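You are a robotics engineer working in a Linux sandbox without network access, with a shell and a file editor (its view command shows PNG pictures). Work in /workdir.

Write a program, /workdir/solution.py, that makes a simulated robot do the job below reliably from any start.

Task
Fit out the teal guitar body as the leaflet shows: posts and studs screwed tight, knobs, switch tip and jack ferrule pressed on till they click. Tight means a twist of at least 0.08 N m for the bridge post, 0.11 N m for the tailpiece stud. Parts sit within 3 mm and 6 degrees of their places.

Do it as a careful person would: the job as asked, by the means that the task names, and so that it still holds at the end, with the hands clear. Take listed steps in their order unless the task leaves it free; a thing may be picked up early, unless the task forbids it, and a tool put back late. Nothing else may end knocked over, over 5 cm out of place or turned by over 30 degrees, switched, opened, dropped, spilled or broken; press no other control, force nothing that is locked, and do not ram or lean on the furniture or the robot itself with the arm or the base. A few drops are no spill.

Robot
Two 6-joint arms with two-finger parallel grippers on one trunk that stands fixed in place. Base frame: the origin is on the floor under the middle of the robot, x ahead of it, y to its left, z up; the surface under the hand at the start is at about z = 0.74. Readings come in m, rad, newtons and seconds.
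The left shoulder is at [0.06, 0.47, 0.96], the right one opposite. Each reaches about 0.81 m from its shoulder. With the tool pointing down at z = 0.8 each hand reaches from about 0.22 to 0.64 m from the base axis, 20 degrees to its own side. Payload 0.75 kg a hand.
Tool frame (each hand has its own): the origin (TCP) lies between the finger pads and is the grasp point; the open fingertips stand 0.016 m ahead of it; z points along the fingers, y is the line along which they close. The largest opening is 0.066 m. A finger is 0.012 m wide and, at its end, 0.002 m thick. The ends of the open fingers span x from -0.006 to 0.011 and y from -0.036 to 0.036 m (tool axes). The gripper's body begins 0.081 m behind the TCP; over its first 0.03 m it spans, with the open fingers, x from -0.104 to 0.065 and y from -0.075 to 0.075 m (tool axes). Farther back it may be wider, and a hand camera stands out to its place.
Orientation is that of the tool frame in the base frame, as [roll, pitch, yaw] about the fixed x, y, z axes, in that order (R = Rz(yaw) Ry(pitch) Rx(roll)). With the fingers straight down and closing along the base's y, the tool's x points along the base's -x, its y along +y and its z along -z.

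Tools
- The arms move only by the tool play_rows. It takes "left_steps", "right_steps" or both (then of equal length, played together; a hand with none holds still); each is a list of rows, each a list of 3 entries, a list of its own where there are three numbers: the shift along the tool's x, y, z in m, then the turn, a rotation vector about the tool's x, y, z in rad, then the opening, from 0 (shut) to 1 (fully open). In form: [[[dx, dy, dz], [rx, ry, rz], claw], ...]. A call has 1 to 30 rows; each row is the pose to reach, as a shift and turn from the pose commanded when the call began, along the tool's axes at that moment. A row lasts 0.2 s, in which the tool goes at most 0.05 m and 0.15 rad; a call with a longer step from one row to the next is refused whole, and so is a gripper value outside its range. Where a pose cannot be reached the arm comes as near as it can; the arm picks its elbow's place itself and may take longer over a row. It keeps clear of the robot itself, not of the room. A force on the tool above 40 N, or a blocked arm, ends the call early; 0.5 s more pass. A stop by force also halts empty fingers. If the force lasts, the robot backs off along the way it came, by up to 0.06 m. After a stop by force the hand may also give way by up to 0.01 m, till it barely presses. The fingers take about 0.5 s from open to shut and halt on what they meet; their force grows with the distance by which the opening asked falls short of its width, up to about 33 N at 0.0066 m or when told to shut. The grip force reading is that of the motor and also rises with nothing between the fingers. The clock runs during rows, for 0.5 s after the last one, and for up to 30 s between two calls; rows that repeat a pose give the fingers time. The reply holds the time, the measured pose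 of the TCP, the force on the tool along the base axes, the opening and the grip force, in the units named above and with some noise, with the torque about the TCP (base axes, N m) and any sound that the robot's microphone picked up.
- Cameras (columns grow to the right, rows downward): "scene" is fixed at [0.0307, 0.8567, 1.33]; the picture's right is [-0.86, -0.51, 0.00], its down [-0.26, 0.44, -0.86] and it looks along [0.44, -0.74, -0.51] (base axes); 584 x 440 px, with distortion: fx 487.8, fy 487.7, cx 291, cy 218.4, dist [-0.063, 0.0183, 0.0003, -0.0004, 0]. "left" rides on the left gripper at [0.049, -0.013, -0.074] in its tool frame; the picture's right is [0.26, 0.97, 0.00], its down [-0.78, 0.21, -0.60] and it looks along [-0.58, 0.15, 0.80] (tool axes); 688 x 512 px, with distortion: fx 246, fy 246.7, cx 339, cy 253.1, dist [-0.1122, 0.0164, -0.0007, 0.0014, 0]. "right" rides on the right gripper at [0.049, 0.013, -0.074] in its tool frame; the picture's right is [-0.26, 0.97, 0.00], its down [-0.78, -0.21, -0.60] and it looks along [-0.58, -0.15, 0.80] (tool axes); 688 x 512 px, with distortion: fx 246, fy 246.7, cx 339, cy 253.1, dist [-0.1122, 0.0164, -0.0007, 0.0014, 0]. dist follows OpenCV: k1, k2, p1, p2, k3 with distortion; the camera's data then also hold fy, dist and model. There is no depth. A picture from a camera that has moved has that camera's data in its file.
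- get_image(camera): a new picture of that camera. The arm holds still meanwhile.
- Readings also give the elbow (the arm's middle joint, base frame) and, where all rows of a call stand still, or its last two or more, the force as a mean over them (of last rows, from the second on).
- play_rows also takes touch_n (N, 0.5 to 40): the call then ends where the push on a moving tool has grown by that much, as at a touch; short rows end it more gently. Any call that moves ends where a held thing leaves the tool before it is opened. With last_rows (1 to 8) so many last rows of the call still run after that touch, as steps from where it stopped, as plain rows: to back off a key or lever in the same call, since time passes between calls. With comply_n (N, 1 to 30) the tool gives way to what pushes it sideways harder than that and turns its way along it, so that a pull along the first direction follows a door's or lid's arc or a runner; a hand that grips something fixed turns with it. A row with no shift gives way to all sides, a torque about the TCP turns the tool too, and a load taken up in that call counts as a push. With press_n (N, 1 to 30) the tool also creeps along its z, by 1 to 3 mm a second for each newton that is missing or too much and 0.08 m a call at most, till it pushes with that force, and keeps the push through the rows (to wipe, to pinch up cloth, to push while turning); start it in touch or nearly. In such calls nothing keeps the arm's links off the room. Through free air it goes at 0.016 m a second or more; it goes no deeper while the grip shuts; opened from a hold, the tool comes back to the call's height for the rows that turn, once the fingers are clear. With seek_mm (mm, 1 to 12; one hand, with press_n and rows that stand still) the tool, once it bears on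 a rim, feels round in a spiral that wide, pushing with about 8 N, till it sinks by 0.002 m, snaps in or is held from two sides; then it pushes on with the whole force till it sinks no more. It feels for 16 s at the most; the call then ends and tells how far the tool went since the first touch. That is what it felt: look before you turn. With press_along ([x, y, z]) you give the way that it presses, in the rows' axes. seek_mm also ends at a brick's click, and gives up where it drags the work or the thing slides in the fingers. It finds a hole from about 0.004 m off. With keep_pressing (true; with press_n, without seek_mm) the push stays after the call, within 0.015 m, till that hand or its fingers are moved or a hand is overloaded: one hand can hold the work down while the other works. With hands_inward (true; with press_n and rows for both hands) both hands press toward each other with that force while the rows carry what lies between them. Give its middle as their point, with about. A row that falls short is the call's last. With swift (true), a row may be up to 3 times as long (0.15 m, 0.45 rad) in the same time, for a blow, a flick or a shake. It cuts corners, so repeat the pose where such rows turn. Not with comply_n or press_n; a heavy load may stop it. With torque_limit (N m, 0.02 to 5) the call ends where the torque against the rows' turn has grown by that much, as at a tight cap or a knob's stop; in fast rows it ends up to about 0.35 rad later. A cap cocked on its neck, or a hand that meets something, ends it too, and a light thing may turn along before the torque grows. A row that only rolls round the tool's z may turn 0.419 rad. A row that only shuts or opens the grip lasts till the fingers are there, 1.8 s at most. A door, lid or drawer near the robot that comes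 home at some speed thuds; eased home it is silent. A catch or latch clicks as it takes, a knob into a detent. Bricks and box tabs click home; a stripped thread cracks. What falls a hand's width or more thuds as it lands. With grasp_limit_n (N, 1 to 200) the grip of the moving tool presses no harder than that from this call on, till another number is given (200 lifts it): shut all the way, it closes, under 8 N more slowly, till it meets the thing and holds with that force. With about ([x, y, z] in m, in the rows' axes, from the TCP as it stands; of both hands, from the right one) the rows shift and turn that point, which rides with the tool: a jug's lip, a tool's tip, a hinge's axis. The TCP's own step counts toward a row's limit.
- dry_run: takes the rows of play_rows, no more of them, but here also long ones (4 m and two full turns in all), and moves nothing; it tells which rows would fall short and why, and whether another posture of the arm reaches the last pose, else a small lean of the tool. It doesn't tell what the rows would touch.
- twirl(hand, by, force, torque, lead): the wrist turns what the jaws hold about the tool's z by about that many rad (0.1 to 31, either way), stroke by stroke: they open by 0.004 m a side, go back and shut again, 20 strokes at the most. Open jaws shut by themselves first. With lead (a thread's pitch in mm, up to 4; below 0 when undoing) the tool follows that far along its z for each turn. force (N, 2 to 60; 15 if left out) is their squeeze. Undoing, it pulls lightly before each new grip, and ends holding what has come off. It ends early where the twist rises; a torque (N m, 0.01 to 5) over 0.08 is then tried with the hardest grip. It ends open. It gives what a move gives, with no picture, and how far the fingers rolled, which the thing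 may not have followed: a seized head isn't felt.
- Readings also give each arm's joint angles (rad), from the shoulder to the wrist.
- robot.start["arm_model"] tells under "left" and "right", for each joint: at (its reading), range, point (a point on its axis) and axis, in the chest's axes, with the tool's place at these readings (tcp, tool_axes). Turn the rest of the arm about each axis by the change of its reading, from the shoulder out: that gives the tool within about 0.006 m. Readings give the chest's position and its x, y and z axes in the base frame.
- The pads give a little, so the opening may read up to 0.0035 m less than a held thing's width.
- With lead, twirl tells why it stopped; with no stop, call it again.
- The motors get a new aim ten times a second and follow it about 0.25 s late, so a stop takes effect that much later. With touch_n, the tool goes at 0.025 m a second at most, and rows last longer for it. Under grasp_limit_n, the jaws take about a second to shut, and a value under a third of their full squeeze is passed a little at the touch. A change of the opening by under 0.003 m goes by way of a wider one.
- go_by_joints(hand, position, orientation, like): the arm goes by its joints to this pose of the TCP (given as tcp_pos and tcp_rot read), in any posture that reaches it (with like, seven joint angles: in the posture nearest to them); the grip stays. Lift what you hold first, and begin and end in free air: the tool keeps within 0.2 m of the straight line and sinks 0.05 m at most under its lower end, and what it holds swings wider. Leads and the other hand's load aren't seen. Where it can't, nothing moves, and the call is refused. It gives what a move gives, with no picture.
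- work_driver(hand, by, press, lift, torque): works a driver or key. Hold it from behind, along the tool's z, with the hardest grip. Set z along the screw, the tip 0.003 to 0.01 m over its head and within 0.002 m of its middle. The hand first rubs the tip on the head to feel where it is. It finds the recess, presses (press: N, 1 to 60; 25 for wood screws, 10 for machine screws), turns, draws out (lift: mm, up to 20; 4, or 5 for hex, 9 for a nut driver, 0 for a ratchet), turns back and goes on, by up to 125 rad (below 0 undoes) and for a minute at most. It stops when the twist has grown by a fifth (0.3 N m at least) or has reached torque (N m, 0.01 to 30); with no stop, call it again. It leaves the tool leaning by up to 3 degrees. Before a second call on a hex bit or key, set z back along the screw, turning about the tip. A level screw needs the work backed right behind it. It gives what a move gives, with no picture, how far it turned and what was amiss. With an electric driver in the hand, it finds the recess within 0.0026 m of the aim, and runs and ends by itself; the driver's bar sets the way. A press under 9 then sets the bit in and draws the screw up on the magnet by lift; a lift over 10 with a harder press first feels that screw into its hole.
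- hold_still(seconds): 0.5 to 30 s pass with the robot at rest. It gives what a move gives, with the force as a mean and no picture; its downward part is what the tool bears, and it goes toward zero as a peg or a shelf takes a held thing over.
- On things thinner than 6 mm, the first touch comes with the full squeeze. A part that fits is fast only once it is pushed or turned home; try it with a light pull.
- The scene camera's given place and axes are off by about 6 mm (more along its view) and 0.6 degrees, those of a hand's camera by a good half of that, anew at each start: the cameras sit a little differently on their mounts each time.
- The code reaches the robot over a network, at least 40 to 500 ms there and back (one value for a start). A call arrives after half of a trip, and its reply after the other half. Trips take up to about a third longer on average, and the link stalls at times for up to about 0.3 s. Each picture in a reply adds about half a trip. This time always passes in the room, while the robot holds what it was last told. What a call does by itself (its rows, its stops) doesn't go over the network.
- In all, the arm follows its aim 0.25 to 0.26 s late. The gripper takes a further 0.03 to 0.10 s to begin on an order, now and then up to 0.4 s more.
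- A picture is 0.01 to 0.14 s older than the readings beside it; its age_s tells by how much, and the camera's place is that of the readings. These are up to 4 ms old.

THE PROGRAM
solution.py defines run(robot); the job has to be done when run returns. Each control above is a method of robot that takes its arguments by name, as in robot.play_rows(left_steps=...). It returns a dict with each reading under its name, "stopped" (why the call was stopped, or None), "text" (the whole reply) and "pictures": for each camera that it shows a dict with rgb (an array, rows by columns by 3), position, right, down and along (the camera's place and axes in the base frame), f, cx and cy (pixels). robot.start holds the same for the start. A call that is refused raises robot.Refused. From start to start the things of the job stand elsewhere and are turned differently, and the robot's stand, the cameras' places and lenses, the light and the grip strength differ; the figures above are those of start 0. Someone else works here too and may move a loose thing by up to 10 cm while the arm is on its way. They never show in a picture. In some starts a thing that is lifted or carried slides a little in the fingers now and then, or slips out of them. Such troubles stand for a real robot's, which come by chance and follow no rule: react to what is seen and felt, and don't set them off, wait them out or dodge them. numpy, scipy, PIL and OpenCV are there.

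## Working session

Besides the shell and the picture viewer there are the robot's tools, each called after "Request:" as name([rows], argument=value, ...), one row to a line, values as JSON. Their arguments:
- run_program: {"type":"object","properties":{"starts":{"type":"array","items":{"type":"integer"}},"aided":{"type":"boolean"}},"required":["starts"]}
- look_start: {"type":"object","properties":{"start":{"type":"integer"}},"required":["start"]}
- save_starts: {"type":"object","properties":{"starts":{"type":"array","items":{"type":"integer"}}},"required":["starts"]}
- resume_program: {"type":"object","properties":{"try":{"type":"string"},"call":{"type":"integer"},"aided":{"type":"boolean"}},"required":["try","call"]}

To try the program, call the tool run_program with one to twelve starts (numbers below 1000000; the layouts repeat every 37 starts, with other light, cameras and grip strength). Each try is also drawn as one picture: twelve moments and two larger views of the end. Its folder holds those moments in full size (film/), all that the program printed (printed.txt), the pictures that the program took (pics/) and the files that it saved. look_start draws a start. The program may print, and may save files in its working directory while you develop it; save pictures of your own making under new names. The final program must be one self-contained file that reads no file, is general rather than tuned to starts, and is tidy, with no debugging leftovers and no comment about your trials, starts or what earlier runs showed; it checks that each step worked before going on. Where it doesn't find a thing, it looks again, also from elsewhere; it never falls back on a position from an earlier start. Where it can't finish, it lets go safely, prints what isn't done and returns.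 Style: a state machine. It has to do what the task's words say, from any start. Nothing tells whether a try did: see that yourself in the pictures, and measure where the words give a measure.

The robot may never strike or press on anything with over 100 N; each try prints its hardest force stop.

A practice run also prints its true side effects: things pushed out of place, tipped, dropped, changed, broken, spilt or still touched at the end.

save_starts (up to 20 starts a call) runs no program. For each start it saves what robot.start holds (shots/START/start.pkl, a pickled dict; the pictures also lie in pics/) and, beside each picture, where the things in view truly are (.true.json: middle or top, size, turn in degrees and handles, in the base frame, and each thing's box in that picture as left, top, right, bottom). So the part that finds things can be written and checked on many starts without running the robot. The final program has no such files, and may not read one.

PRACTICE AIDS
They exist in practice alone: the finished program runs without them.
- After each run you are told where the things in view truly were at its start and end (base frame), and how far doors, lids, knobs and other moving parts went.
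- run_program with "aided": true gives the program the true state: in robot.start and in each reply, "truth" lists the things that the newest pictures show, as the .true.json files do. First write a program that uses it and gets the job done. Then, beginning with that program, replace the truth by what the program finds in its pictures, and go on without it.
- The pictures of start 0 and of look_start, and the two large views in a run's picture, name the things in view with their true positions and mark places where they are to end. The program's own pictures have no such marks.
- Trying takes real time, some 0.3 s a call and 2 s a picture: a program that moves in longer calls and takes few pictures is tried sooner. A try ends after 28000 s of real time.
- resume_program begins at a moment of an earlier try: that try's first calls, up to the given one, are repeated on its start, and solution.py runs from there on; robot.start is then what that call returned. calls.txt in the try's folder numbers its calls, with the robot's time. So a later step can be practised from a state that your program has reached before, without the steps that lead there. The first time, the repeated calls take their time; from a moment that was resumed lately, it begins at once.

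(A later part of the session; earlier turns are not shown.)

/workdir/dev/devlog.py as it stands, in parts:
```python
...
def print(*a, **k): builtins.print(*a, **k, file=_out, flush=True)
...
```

Request:
run_program(starts=[1000,1003,1006,1009,1012,1015,1018,1021,1024,1027])

```text
start 1000: the program ran to its end; ended at 1651 s after 798 calls; force stops 0; side effects: none; picture: runs/041_start1000/film.png
truly, at the start (base frame, m): neck pickup middle [0.297, -0.235, 0.752], turned 84.0 degrees; pickup ring middle [0.463, -0.239, 0.744], turned 95.0 degrees; bridge pickup middle [0.346, -0.377, 0.752], turned -130.0 degrees; pickup ring middle [0.593, -0.491, 0.744], turned 118.0 degrees; guitar bridge middle [0.48, -0.308, 0.746], turned 89.0 degrees; tailpiece middle [0.461, -0.4, 0.746], turned -84.0 degrees; white pickguard middle [0.573, 0.375, 0.758], turned -90.0 degrees; switch washer middle [0.498, 0.43, 0.757], turned -90.0 degrees; bridge post middle [0.681, -0.251, 0.754], turned -51.0 degrees; tailpiece stud middle [0.684, -0.434, 0.755], turned 138.0 degrees; bridge post middle [0.643, -0.366, 0.754], turned -3.0 degrees; tailpiece stud middle [0.474, -0.353, 0.755], turned -178.0 degrees; volume knob middle [0.638, 0.322, 0.747], turned -92.0 degrees; volume knob middle [0.544, 0.521, 0.747], turned 54.0 degrees; tone knob middle [0.406, 0.32, 0.747], turned -138.0 degrees; tone knob middle [0.401, 0.46, 0.747], turned 130.0 degrees
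truly, at the end (base frame, m): neck pickup middle [0.462, -0.06, 0.782], turned 90.0 degrees; pickup ring middle [0.462, 0.025, 0.788], turned -90.0 degrees; bridge pickup middle [0.462, 0.025, 0.782], turned 90.0 degrees; pickup ring middle [0.462, -0.06, 0.788], turned 90.0 degrees; guitar bridge middle [0.462, 0.079, 0.798], turned -90.0 degrees; tailpiece middle [0.462, 0.127, 0.79], turned 90.0 degrees; white pickguard middle [0.39, -0.027, 0.785], turned -90.0 degrees; switch washer middle [0.547, -0.109, 0.785], turned -128.0 degrees; bridge post middle [0.499, 0.078, 0.788], turned -48.0 degrees; tailpiece stud middle [0.421, 0.126, 0.788], turned -115.0 degrees; bridge post middle [0.425, 0.078, 0.788], turned 46.0 degrees; tailpiece stud middle [0.503, 0.126, 0.788], turned 103.0 degrees; volume knob middle [0.372, 0.085, 0.794], turned -121.0 degrees; volume knob middle [0.332, 0.115, 0.794], turned -5.0 degrees; tone knob middle [0.377, 0.158, 0.794], turned -152.0 degrees; tone knob middle [0.337, 0.176, 0.794], turned 85.0 degrees

start 1003: the program ran to its end; ended at 1606 s after 847 calls; force stops 0; side effects: none; picture: runs/041_start1003/film.png
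truly, at the start (base frame, m): neck pickup middle [0.344, -0.262, 0.752], turned 166.0 degrees; pickup ring middle [0.72, -0.303, 0.744], turned -125.0 degrees; bridge pickup middle [0.326, -0.396, 0.752], turned -4.0 degrees; pickup ring middle [0.46, -0.321, 0.744], turned -179.0 degrees; guitar bridge middle [0.444, -0.424, 0.746], turned -40.0 degrees; tailpiece middle [0.658, -0.432, 0.746], turned -90.0 degrees; white pickguard middle [0.568, 0.344, 0.758], turned -91.0 degrees; switch washer middle [0.494, 0.401, 0.757], turned -91.0 degrees; bridge post middle [0.284, -0.222, 0.754], turned -4.0 degrees; tailpiece stud middle [0.521, -0.247, 0.755], turned 97.0 degrees; bridge post middle [0.282, -0.276, 0.754], turned 26.0 degrees; volume knob middle [0.311, 0.296, 0.747], turned -23.0 degrees; volume knob middle [0.35, 0.517, 0.747], turned -33.0 degrees; tone knob middle [0.524, 0.518, 0.747], turned 56.0 degrees; tone knob middle [0.276, 0.437, 0.747], turned 140.0 degrees; switch tip middle [0.423, 0.395, 0.749], turned 12.0 degrees
truly, at the end (base frame, m): neck pickup middle [0.462, -0.059, 0.782], turned 91.0 degrees; pickup ring middle [0.463, -0.059, 0.788], turned -89.0 degrees; bridge pickup middle [0.462, 0.026, 0.782], turned 91.0 degrees; pickup ring middle [0.462, 0.026, 0.788], turned -89.0 degrees; guitar bridge middle [0.462, 0.08, 0.798], turned 90.0 degrees; tailpiece middle [0.461, 0.127, 0.79], turned 91.0 degrees; white pickguard middle [0.39, -0.027, 0.785], turned -89.0 degrees; switch washer middle [0.548, -0.108, 0.785], turned -128.0 degrees; tailpiece stud middle [0.503, 0.128, 0.788], turned -177.0 degrees; bridge post middle [0.425, 0.079, 0.788], turned -107.0 degrees; tailpiece stud middle [0.421, 0.127, 0.788], turned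 -43.0 degrees; volume knob middle [0.372, 0.086, 0.794], turned -37.0 degrees; volume knob middle [0.332, 0.115, 0.794], turned -108.0 degrees; tone knob middle [0.336, 0.176, 0.794], turned 12.0 degrees; tone knob middle [0.376, 0.159, 0.794], turned 111.0 degrees; switch tip middle [0.547, -0.108, 0.8], turned -64.0 degrees

start 1006: the program ran to its end; ended at 1843 s after 932 calls; force stops 0; side effects: none; picture: runs/041_start1006/film.png
truly, at the start (base frame, m): neck pickup middle [0.352, -0.235, 0.752], turned 92.0 degrees; pickup ring middle [0.743, -0.279, 0.744], turned 24.0 degrees; bridge pickup middle [0.33, -0.312, 0.752], turned -73.0 degrees; pickup ring middle [0.454, -0.266, 0.744], turned 117.0 degrees; guitar bridge middle [0.509, -0.383, 0.746], turned -160.0 degrees; tailpiece middle [0.362, -0.408, 0.746], turned -29.0 degrees; white pickguard middle [0.573, 0.374, 0.758], turned -90.0 degrees; switch washer middle [0.498, 0.429, 0.757], turned -90.0 degrees; bridge post middle [0.44, -0.491, 0.754], turned 89.0 degrees; tailpiece stud middle [0.412, -0.356, 0.755], turned 86.0 degrees; bridge post middle [0.601, -0.494, 0.754], turned 99.0 degrees; tailpiece stud middle [0.629, -0.332, 0.755], turned 136.0 degrees; volume knob middle [0.51, 0.556, 0.747], turned 12.0 degrees; volume knob middle [0.379, 0.349, 0.747], turned -125.0 degrees; tone knob middle [0.739, 0.309, 0.747], turned -170.0 degrees; tone knob middle [0.31, 0.399, 0.747], turned 131.0 degrees
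truly, at the end (base frame, m): neck pickup middle [0.462, -0.057, 0.782], turned 90.0 degrees; pickup ring middle [0.463, -0.057, 0.788], turned -90.0 degrees; bridge pickup middle [0.462, 0.028, 0.782], turned 90.0 degrees; pickup ring middle [0.463, 0.029, 0.788], turned -90.0 degrees; guitar bridge middle [0.462, 0.08, 0.798], turned 90.0 degrees; tailpiece middle [0.461, 0.129, 0.79], turned 90.0 degrees; white pickguard middle [0.389, -0.025, 0.785], turned -89.0 degrees; switch washer middle [0.546, -0.107, 0.785], turned -127.0 degrees; bridge post middle [0.499, 0.08, 0.788], turned 165.0 degrees; bridge post middle [0.425, 0.08, 0.788], turned 145.0 degrees; tailpiece stud middle [0.502, 0.128, 0.788], turned -134.0 degrees; volume knob middle [0.331, 0.117, 0.794], turned -64.0 degrees; volume knob middle [0.372, 0.087, 0.794], turned -155.0 degrees; tone knob middle [0.336, 0.178, 0.794], turned -155.0 degrees; tone knob middle [0.376, 0.16, 0.794], turned 101.0 degrees; switch tip middle [0.546, -0.107, 0.799], turned 178.0 degrees

start 1009: the program ran to its end; ended at 1584 s after 816 calls; force stops 0; side effects: none; picture: runs/041_start1009/film.png
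truly, at the start (base frame, m): neck pickup middle [0.443, -0.263, 0.752], turned -84.0 degrees; pickup ring middle [0.705, -0.275, 0.744], turned 175.0 degrees; bridge pickup middle [0.702, -0.38, 0.752], turned -173.0 degrees; pickup ring middle [0.444, -0.366, 0.744], turned -110.0 degrees; guitar bridge middle [0.417, -0.471, 0.746], turned 148.0 degrees; tailpiece middle [0.535, -0.464, 0.746], turned -109.0 degrees; white pickguard middle [0.562, 0.348, 0.758], turned -88.0 degrees; switch washer middle [0.484, 0.4, 0.757], turned -88.0 degrees; bridge post middle [0.342, -0.332, 0.754], turned 78.0 degrees; tailpiece stud middle [0.519, -0.278, 0.755], turned 154.0 degrees; bridge post middle [0.356, -0.374, 0.754], turned -132.0 degrees; tailpiece stud middle [0.334, -0.238, 0.755], turned -63.0 degrees; volume knob middle [0.407, 0.356, 0.747], turned -74.0 degrees; volume knob middle [0.262, 0.072, 0.747], turned -131.0 degrees; tone knob middle [0.657, 0.348, 0.747], turned -125.0 degrees; tone knob middle [0.712, 0.281, 0.747], turned -21.0 degrees
truly, at the end (base frame, m): neck pickup middle [0.462, -0.059, 0.782], turned -90.0 degrees; pickup ring middle [0.462, 0.027, 0.788], turned 90.0 degrees; bridge pickup middle [0.462, 0.027, 0.782], turned -90.0 degrees; pickup ring middle [0.461, -0.06, 0.788], turned -90.0 degrees; guitar bridge middle [0.462, 0.079, 0.798], turned -90.0 degrees; tailpiece middle [0.461, 0.127, 0.79], turned 90.0 degrees; white pickguard middle [0.39, -0.026, 0.785], turned -89.0 degrees; switch washer middle [0.547, -0.108, 0.785], turned -83.0 degrees; tailpiece stud middle [0.421, 0.127, 0.788], turned 153.0 degrees; bridge post middle [0.425, 0.079, 0.788], turned -159.0 degrees; tailpiece stud middle [0.503, 0.128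, 0.788], turned -14.0 degrees; volume knob middle [0.332, 0.116, 0.794], turned -120.0 degrees; volume knob middle [0.372, 0.086, 0.794], turned -147.0 degrees; tone knob middle [0.376, 0.159, 0.794], turned -156.0 degrees; tone knob middle [0.336, 0.177, 0.794], turned -170.0 degrees; switch tip middle [0.546, -0.108, 0.8], turned -132.0 degrees

start 1012: the program ran to its end; ended at 2156 s after 1020 calls; force stops 0; side effects: none; picture: runs/041_start1012/film.png
truly, at the start (base frame, m): neck pickup middle [0.366, -0.264, 0.752], turned -15.0 degrees; pickup ring middle [0.472, -0.259, 0.744], turned -82.0 degrees; bridge pickup middle [0.698, -0.411, 0.752], turned 110.0 degrees; pickup ring middle [0.478, -0.336, 0.744], turned -84.0 degrees; guitar bridge middle [0.356, -0.398, 0.746], turned -93.0 degrees; tailpiece middle [0.436, -0.458, 0.746], turned -87.0 degrees; white pickguard middle [0.586, 0.414, 0.758], turned -94.0 degrees; switch washer middle [0.514, 0.475, 0.757], turned -94.0 degrees; bridge post middle [0.508, -0.362, 0.754], turned -104.0 degrees; tailpiece stud middle [0.296, -0.263, 0.755], turned -43.0 degrees; bridge post middle [0.374, -0.351, 0.754], turned 8.0 degrees; tailpiece stud middle [0.274, -0.316, 0.755], turned -139.0 degrees; volume knob middle [0.335, 0.411, 0.747], turned 96.0 degrees; volume knob middle [0.388, 0.312, 0.747], turned -70.0 degrees; tone knob middle [0.279, 0.281, 0.747], turned -45.0 degrees; tone knob middle [0.413, 0.385, 0.747], turned 75.0 degrees
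truly, at the end (base frame, m): neck pickup middle [0.463, -0.059, 0.782], turned -90.0 degrees; pickup ring middle [0.463, 0.026, 0.788], turned 90.0 degrees; bridge pickup middle [0.462, 0.026, 0.782], turned 90.0 degrees; pickup ring middle [0.464, -0.058, 0.788], turned -90.0 degrees; guitar bridge middle [0.462, 0.08, 0.798], turned 90.0 degrees; tailpiece middle [0.462, 0.127, 0.79], turned 90.0 degrees; white pickguard middle [0.391, -0.027, 0.785], turned -89.0 degrees; switch washer middle [0.548, -0.108, 0.785], turned -124.0 degrees; tailpiece stud middle [0.503, 0.128, 0.788], turned 22.0 degrees; bridge post middle [0.426, 0.079, 0.788], turned -54.0 degrees; tailpiece stud middle [0.421, 0.127, 0.788], turned -74.0 degrees; volume knob middle [0.372, 0.086, 0.794], turned 66.0 degrees; volume knob middle [0.332, 0.115, 0.794], turned -124.0 degrees; tone knob middle [0.337, 0.176, 0.794], turned -41.0 degrees; tone knob middle [0.377, 0.159, 0.794], turned 45.0 degrees; switch tip middle [0.548, -0.108, 0.8], turned 55.0 degrees

start 1015: the program ran to its end; ended at 2337 s after 1268 calls; force stops 0; side effects: none; picture: runs/041_start1015/film.png
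truly, at the start (base frame, m): neck pickup middle [0.346, -0.401, 0.752], turned -139.0 degrees; pickup ring middle [0.377, -0.553, 0.744], turned -165.0 degrees; bridge pickup middle [0.635, -0.375, 0.752], turned 159.0 degrees; pickup ring middle [0.492, -0.428, 0.744], turned 85.0 degrees; guitar bridge middle [0.414, -0.37, 0.746], turned 178.0 degrees; tailpiece middle [0.515, -0.599, 0.746], turned 62.0 degrees; white pickguard middle [0.58, 0.298, 0.758], turned -91.0 degrees; switch washer middle [0.505, 0.354, 0.757], turned -91.0 degrees; bridge post middle [0.323, -0.325, 0.754], turned 38.0 degrees; tailpiece stud middle [0.312, -0.473, 0.755], turned 59.0 degrees; bridge post middle [0.517, -0.502, 0.754], turned 115.0 degrees; tailpiece stud middle [0.376, -0.328, 0.755], turned -109.0 degrees; volume knob middle [0.753, 0.312, 0.747], turned -126.0 degrees; volume knob middle [0.415, 0.355, 0.747], turned 2.0 degrees; tone knob middle [0.41, 0.176, 0.747], turned 132.0 degrees; tone knob middle [0.354, 0.439, 0.747], turned 31.0 degrees
truly, at the end (base frame, m): neck pickup middle [0.461, -0.161, 0.782], turned -90.0 degrees; pickup ring middle [0.461, -0.161, 0.788], turned -90.0 degrees; bridge pickup middle [0.461, -0.076, 0.782], turned 90.0 degrees; pickup ring middle [0.461, -0.076, 0.788], turned 90.0 degrees; guitar bridge middle [0.461, -0.022, 0.798], turned -89.0 degrees; tailpiece middle [0.46, 0.026, 0.79], turned -89.0 degrees; white pickguard middle [0.388, -0.128, 0.785], turned -90.0 degrees; switch washer middle [0.546, -0.21, 0.785], turned 144.0 degrees; bridge post middle [0.498, -0.022, 0.788], turned 137.0 degrees; tailpiece stud middle [0.42, 0.026, 0.788], turned -116.0 degrees; bridge post middle [0.424, -0.022, 0.788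], turned 166.0 degrees; tailpiece stud middle [0.502, 0.026, 0.788], turned 45.0 degrees; volume knob middle [0.331, 0.014, 0.794], turned 144.0 degrees; volume knob middle [0.371, -0.016, 0.794], turned -44.0 degrees; tone knob middle [0.376, 0.057, 0.794], turned 132.0 degrees; tone knob middle [0.336, 0.075, 0.794], turned -29.0 degrees

start 1018: the program ran to its end; ended at 1734 s after 1048 calls; force stops 0; side effects: none; picture: runs/041_start1018/film.png
truly, at the start (base frame, m): neck pickup middle [0.355, -0.291, 0.752], turned -99.0 degrees; pickup ring middle [0.746, -0.353, 0.744], turned -146.0 degrees; bridge pickup middle [0.371, -0.394, 0.752], turned 110.0 degrees; pickup ring middle [0.342, -0.502, 0.744], turned -63.0 degrees; guitar bridge middle [0.266, -0.435, 0.746], turned 178.0 degrees; tailpiece middle [0.492, -0.409, 0.746], turned 116.0 degrees; white pickguard middle [0.568, 0.336, 0.758], turned -91.0 degrees; switch washer middle [0.494, 0.393, 0.757], turned -91.0 degrees; bridge post middle [0.443, -0.299, 0.754], turned -95.0 degrees; tailpiece stud middle [0.285, -0.3, 0.755], turned 168.0 degrees; bridge post middle [0.695, -0.18, 0.754], turned 116.0 degrees; tailpiece stud middle [0.425, -0.536, 0.755], turned 39.0 degrees; volume knob middle [0.648, 0.275, 0.747], turned 78.0 degrees; volume knob middle [0.304, 0.263, 0.747], turned -177.0 degrees; tone knob middle [0.392, 0.265, 0.747], turned -42.0 degrees; tone knob middle [0.37, 0.416, 0.747], turned -38.0 degrees
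truly, at the end (base frame, m): neck pickup middle [0.463, -0.11, 0.782], turned -90.0 degrees; pickup ring middle [0.462, -0.025, 0.788], turned 90.0 degrees; bridge pickup middle [0.462, -0.025, 0.782], turned -90.0 degrees; pickup ring middle [0.464, -0.11, 0.788], turned -90.0 degrees; guitar bridge middle [0.463, 0.029, 0.798], turned -90.0 degrees; tailpiece middle [0.461, 0.077, 0.79], turned -90.0 degrees; white pickguard middle [0.389, -0.077, 0.785], turned -90.0 degrees; switch washer middle [0.547, -0.159, 0.785], turned -128.0 degrees; bridge post middle [0.425, 0.028, 0.788], turned -29.0 degrees; tailpiece stud middle [0.503, 0.077, 0.788], turned -114.0 degrees; bridge post middle [0.499, 0.029, 0.788], turned 115.0 degrees; tailpiece stud middle [0.421, 0.076, 0.788], turned -145.0 degrees; volume knob middle [0.332, 0.065, 0.794], turned 36.0 degrees; volume knob middle [0.372, 0.035, 0.794], turned 170.0 degrees; tone knob middle [0.377, 0.108, 0.794], turned -56.0 degrees; tone knob middle [0.337, 0.126, 0.794], turned -66.0 degrees

start 1021: the program ran to its end; ended at 2544 s after 1196 calls; force stops 0; side effects: none; picture: runs/041_start1021/film.png
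truly, at the start (base frame, m): neck pickup middle [0.265, -0.248, 0.752], turned 29.0 degrees; pickup ring middle [0.41, -0.192, 0.744], turned 85.0 degrees; bridge pickup middle [0.603, -0.211, 0.752], turned 47.0 degrees; pickup ring middle [0.551, -0.423, 0.744], turned 76.0 degrees; guitar bridge middle [0.277, -0.362, 0.746], turned -127.0 degrees; tailpiece middle [0.397, -0.415, 0.746], turned 32.0 degrees; white pickguard middle [0.523, 0.425, 0.758], turned -90.0 degrees; switch washer middle [0.448, 0.48, 0.757], turned -90.0 degrees; bridge post middle [0.698, -0.281, 0.754], turned -45.0 degrees; tailpiece stud middle [0.404, -0.4, 0.755], turned -156.0 degrees; tailpiece stud middle [0.373, -0.28, 0.748], turned -39.0 degrees; volume knob middle [0.542, 0.56, 0.747], turned -163.0 degrees; volume knob middle [0.254, 0.462, 0.747], turned 97.0 degrees; tone knob middle [0.366, 0.478, 0.747], turned 10.0 degrees; tone knob middle [0.286, 0.352, 0.747], turned 15.0 degrees; switch tip middle [0.353, 0.412, 0.749], turned -166.0 degrees
truly, at the end (base frame, m): neck pickup middle [0.412, -0.007, 0.782], turned -90.0 degrees; pickup ring middle [0.411, 0.079, 0.788], turned -90.0 degrees; bridge pickup middle [0.411, 0.078, 0.782], turned -90.0 degrees; pickup ring middle [0.413, -0.007, 0.788], turned 90.0 degrees; guitar bridge middle [0.411, 0.131, 0.798], turned 90.0 degrees; white pickguard middle [0.339, 0.025, 0.785], turned -90.0 degrees; switch washer middle [0.496, -0.058, 0.785], turned 158.0 degrees; bridge post middle [0.375, 0.131, 0.788], turned 100.0 degrees; tailpiece stud middle [0.371, 0.179, 0.788], turned -76.0 degrees; volume knob middle [0.282, 0.168, 0.794], turned 122.0 degrees; volume knob middle [0.322, 0.138, 0.794], turned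 36.0 degrees; tone knob middle [0.287, 0.229, 0.794], turned -35.0 degrees; tone knob middle [0.327, 0.211, 0.794], turned -1.0 degrees; switch tip middle [0.496, -0.057, 0.8], turned 91.0 degrees; jack ferrule middle [0.362, 0.265, 0.782], turned 37.0 degrees; trim board middle [0.488, 0.426, 0.751], turned -90.0 degrees

start 1024: the program ran to its end; ended at 1998 s after 1115 calls; force stops 0; side effects: none; picture: runs/041_start1024/film.png
truly, at the start (base frame, m): neck pickup middle [0.744, -0.335, 0.752], turned 33.0 degrees; pickup ring middle [0.348, -0.288, 0.744], turned 88.0 degrees; bridge pickup middle [0.537, -0.498, 0.752], turned -63.0 degrees; pickup ring middle [0.47, -0.418, 0.744], turned -82.0 degrees; guitar bridge middle [0.334, -0.423, 0.746], turned -120.0 degrees; tailpiece middle [0.44, -0.543, 0.746], turned 179.0 degrees; white pickguard middle [0.573, 0.325, 0.758], turned -90.0 degrees; switch washer middle [0.498, 0.38, 0.757], turned -90.0 degrees; bridge post middle [0.291, -0.484, 0.754], turned 85.0 degrees; tailpiece stud middle [0.452, -0.305, 0.755], turned 150.0 degrees; bridge post middle [0.388, -0.395, 0.75], turned 11.0 degrees; tailpiece stud middle [0.382, -0.486, 0.755], turned 40.0 degrees; volume knob middle [0.397, 0.388, 0.747], turned -96.0 degrees; volume knob middle [0.351, 0.348, 0.747], turned 70.0 degrees; tone knob middle [0.312, 0.293, 0.747], turned 2.0 degrees; tone knob middle [0.401, 0.316, 0.747], turned 50.0 degrees
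truly, at the end (base frame, m): neck pickup middle [0.461, -0.11, 0.782], turned 90.0 degrees; pickup ring middle [0.461, -0.025, 0.788], turned -90.0 degrees; bridge pickup middle [0.461, -0.025, 0.782], turned -90.0 degrees; pickup ring middle [0.462, -0.109, 0.788], turned -90.0 degrees; guitar bridge middle [0.462, 0.029, 0.798], turned 90.0 degrees; tailpiece middle [0.461, 0.077, 0.79], turned 91.0 degrees; white pickguard middle [0.39, -0.077, 0.785], turned -90.0 degrees; switch washer middle [0.547, -0.159, 0.785], turned -127.0 degrees; bridge post middle [0.425, 0.029, 0.788], turned 39.0 degrees; tailpiece stud middle [0.502, 0.077, 0.788], turned -160.0 degrees; tailpiece stud middle [0.42, 0.077, 0.788], turned 147.0 degrees; volume knob middle [0.331, 0.065, 0.794], turned -140.0 degrees; volume knob middle [0.371, 0.035, 0.794], turned 41.0 degrees; tone knob middle [0.376, 0.108, 0.794], turned -14.0 degrees; tone knob middle [0.336, 0.126, 0.794], turned 34.0 degrees; switch tip middle [0.546, -0.159, 0.799], turned -138.0 degrees

start 1027: the program ran to its end; ended at 1500 s after 856 calls; force stops 0; side effects: none; picture: runs/041_start1027/film.png
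truly, at the start (base frame, m): neck pickup middle [0.308, -0.155, 0.752], turned -90.0 degrees; pickup ring middle [0.56, -0.373, 0.744], turned -76.0 degrees; bridge pickup middle [0.329, -0.247, 0.752], turned 23.0 degrees; pickup ring middle [0.434, -0.176, 0.744], turned -95.0 degrees; guitar bridge middle [0.241, -0.176, 0.746], turned -8.0 degrees; tailpiece middle [0.412, -0.425, 0.746], turned -81.0 degrees; white pickguard middle [0.528, 0.477, 0.758], turned -90.0 degrees; switch washer middle [0.452, 0.532, 0.757], turned -90.0 degrees; bridge post middle [0.431, -0.241, 0.754], turned 171.0 degrees; tailpiece stud middle [0.598, -0.111, 0.755], turned 170.0 degrees; bridge post middle [0.407, -0.298, 0.754], turned 7.0 degrees; tailpiece stud middle [0.285, -0.381, 0.755], turned 167.0 degrees; volume knob middle [0.512, 0.594, 0.747], turned 146.0 degrees; volume knob middle [0.284, 0.383, 0.747], turned -65.0 degrees; tone knob middle [0.376, 0.536, 0.747], turned 81.0 degrees; tone knob middle [0.704, 0.46, 0.747], turned 70.0 degrees
truly, at the end (base frame, m): neck pickup middle [0.412, 0.043, 0.782], turned 91.0 degrees; pickup ring middle [0.412, 0.044, 0.788], turned 91.0 degrees; bridge pickup middle [0.411, 0.128, 0.782], turned 91.0 degrees; pickup ring middle [0.411, 0.128, 0.788], turned 91.0 degrees; guitar bridge middle [0.41, 0.181, 0.798], turned 91.0 degrees; tailpiece middle [0.409, 0.229, 0.79], turned 90.0 degrees; white pickguard middle [0.339, 0.074, 0.785], turned -89.0 degrees; switch washer middle [0.496, -0.006, 0.785], turned 158.0 degrees; bridge post middle [0.447, 0.181, 0.788], turned -146.0 degrees; tailpiece stud middle [0.451, 0.229, 0.788], turned -111.0 degrees; bridge post middle [0.373, 0.18, 0.788], turned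 27.0 degrees; tailpiece stud middle [0.369, 0.228, 0.788], turned -99.0 degrees; volume knob middle [0.28, 0.216, 0.794], turned 86.0 degrees; volume knob middle [0.32, 0.187, 0.794], turned -80.0 degrees; tone knob middle [0.324, 0.26, 0.794], turned 21.0 degrees; tone knob middle [0.284, 0.277, 0.794], turned 115.0 degrees
```

```bash
cd /workdir; cmp solution.py dev/old/solution_041.py && echo same; ls runs | grep 041; ls runs/041_start1021; ls runs/041_start1021/film; for s in 1000 1003 1006 1009 1012 1015 1018 1021 1024 1027; do echo "== $s"; cat runs/041_start$s/printed.txt | tail -3; wc -l runs/041_start$s/calls.txt; ls runs/041_start$s/pics | tail -2; done
```

```text
same
041_start1000
041_start1003
041_start1006
041_start1009
041_start1012
041_start1015
041_start1018
041_start1021
041_start1024
041_start1027
calls.txt
film
film.png
pics
printed.txt
solution.py
00_0s.png
01_59s.png
02_135s.png
03_241s.png
04_378s.png
05_607s.png
06_929s.png
07_1277s.png
08_1593s.png
09_1865s.png
10_2295s.png
11_2544s.png
== 1000
798 runs/041_start1000/calls.txt
854_left.json
854_left.png
== 1003
847 runs/041_start1003/calls.txt
902_left.json
902_left.png
== 1006
932 runs/041_start1006/calls.txt
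987_left.json
987_left.png
== 1009
816 runs/041_start1009/calls.txt
871_left.json
871_left.png
== 1012
1020 runs/041_start1012/calls.txt
996_left.json
996_left.png
== 1015
1268 runs/041_start1015/calls.txt
999_left.json
999_left.png
== 1018
1048 runs/041_start1018/calls.txt
996_left.json
996_left.png
== 1021
1196 runs/041_start1021/calls.txt
997_right.json
997_right.png
== 1024
1115 runs/041_start1024/calls.txt
993_left.json
993_left.png
== 1027
856 runs/041_start1027/calls.txt
910_left.json
910_left.png
```

View /workdir/runs/041_start1021/film.png

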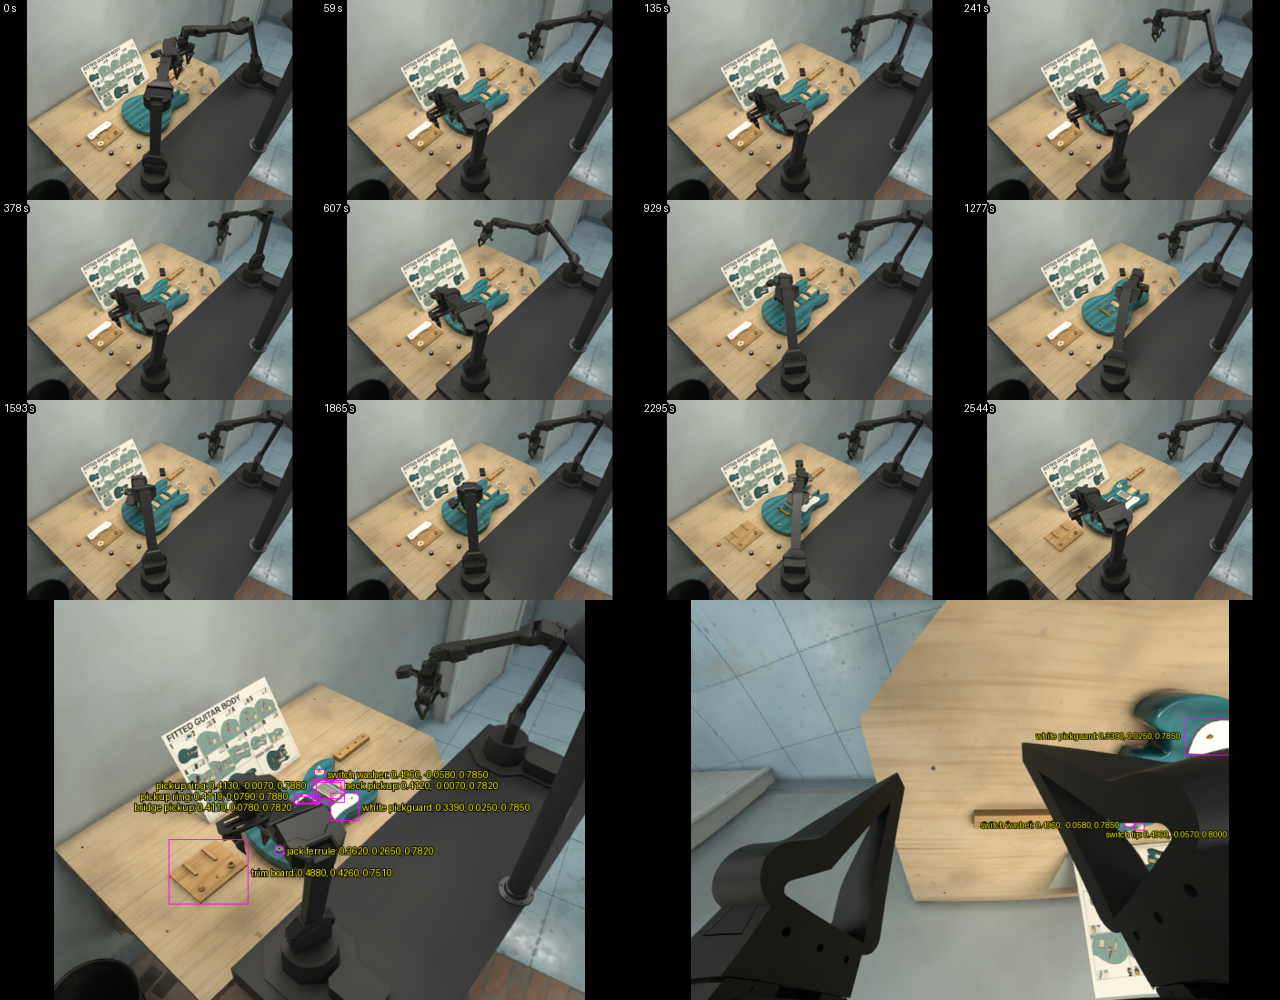

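```bash
cd /workdir; head -5 runs/041_start1021/calls.txt | cut -c1-400; python3 -c "
from PIL import Image
print(Image.open('runs/041_start1021/film.png').size)"; wc -l solution.py; grep -n "click\|thud\|sound" solution.py | head -30
```

```text
1 2.2 s go_by_joints
2 4.3 s go_by_joints
3 4.6 s get_image
4 6.7 s go_by_joints
5 7.1 s get_image
(1280, 1000)
2430 solution.py
1014:        self.command, self.opening, self.clicked = self.read(), FULL_GAP, False
1062:        self.clicked = (self.clicked or "snap" in heard) and heard.rfind("pop") <= heard.rfind("snap")
1822:        while not self.arm.clicked and self.height() > bottom + (slack if stalls else 0.5) and stalls < 3:
1827:        return self.arm.clicked or self.height() < bottom + slack and self.off_centre() < 3
2274:        self.insertions, self.arm.clicked = self.insertions + 1, False
2306:        load.target, arm.opening, arm.clicked = step.seat(0), 46 * MM, False
2320:        self.part.fast = step.fixing is Fixing.PRESSED and self.arm.clicked
2324:        """Presses the part on as it is held, no harder than the fingers can bear. It may click before it is home."""
2326:            if not self.arm.clicked or self.load.height() > self.step.home + push / 12:
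2331:        """Presses on the part's top with the shut fingertips till it clicks."""
2336:        load.target, arm.clicked = step.seat(0), self.part.fast
2341:            if not arm.clicked or push < 15:
2344:        self.part.fast = arm.clicked
```

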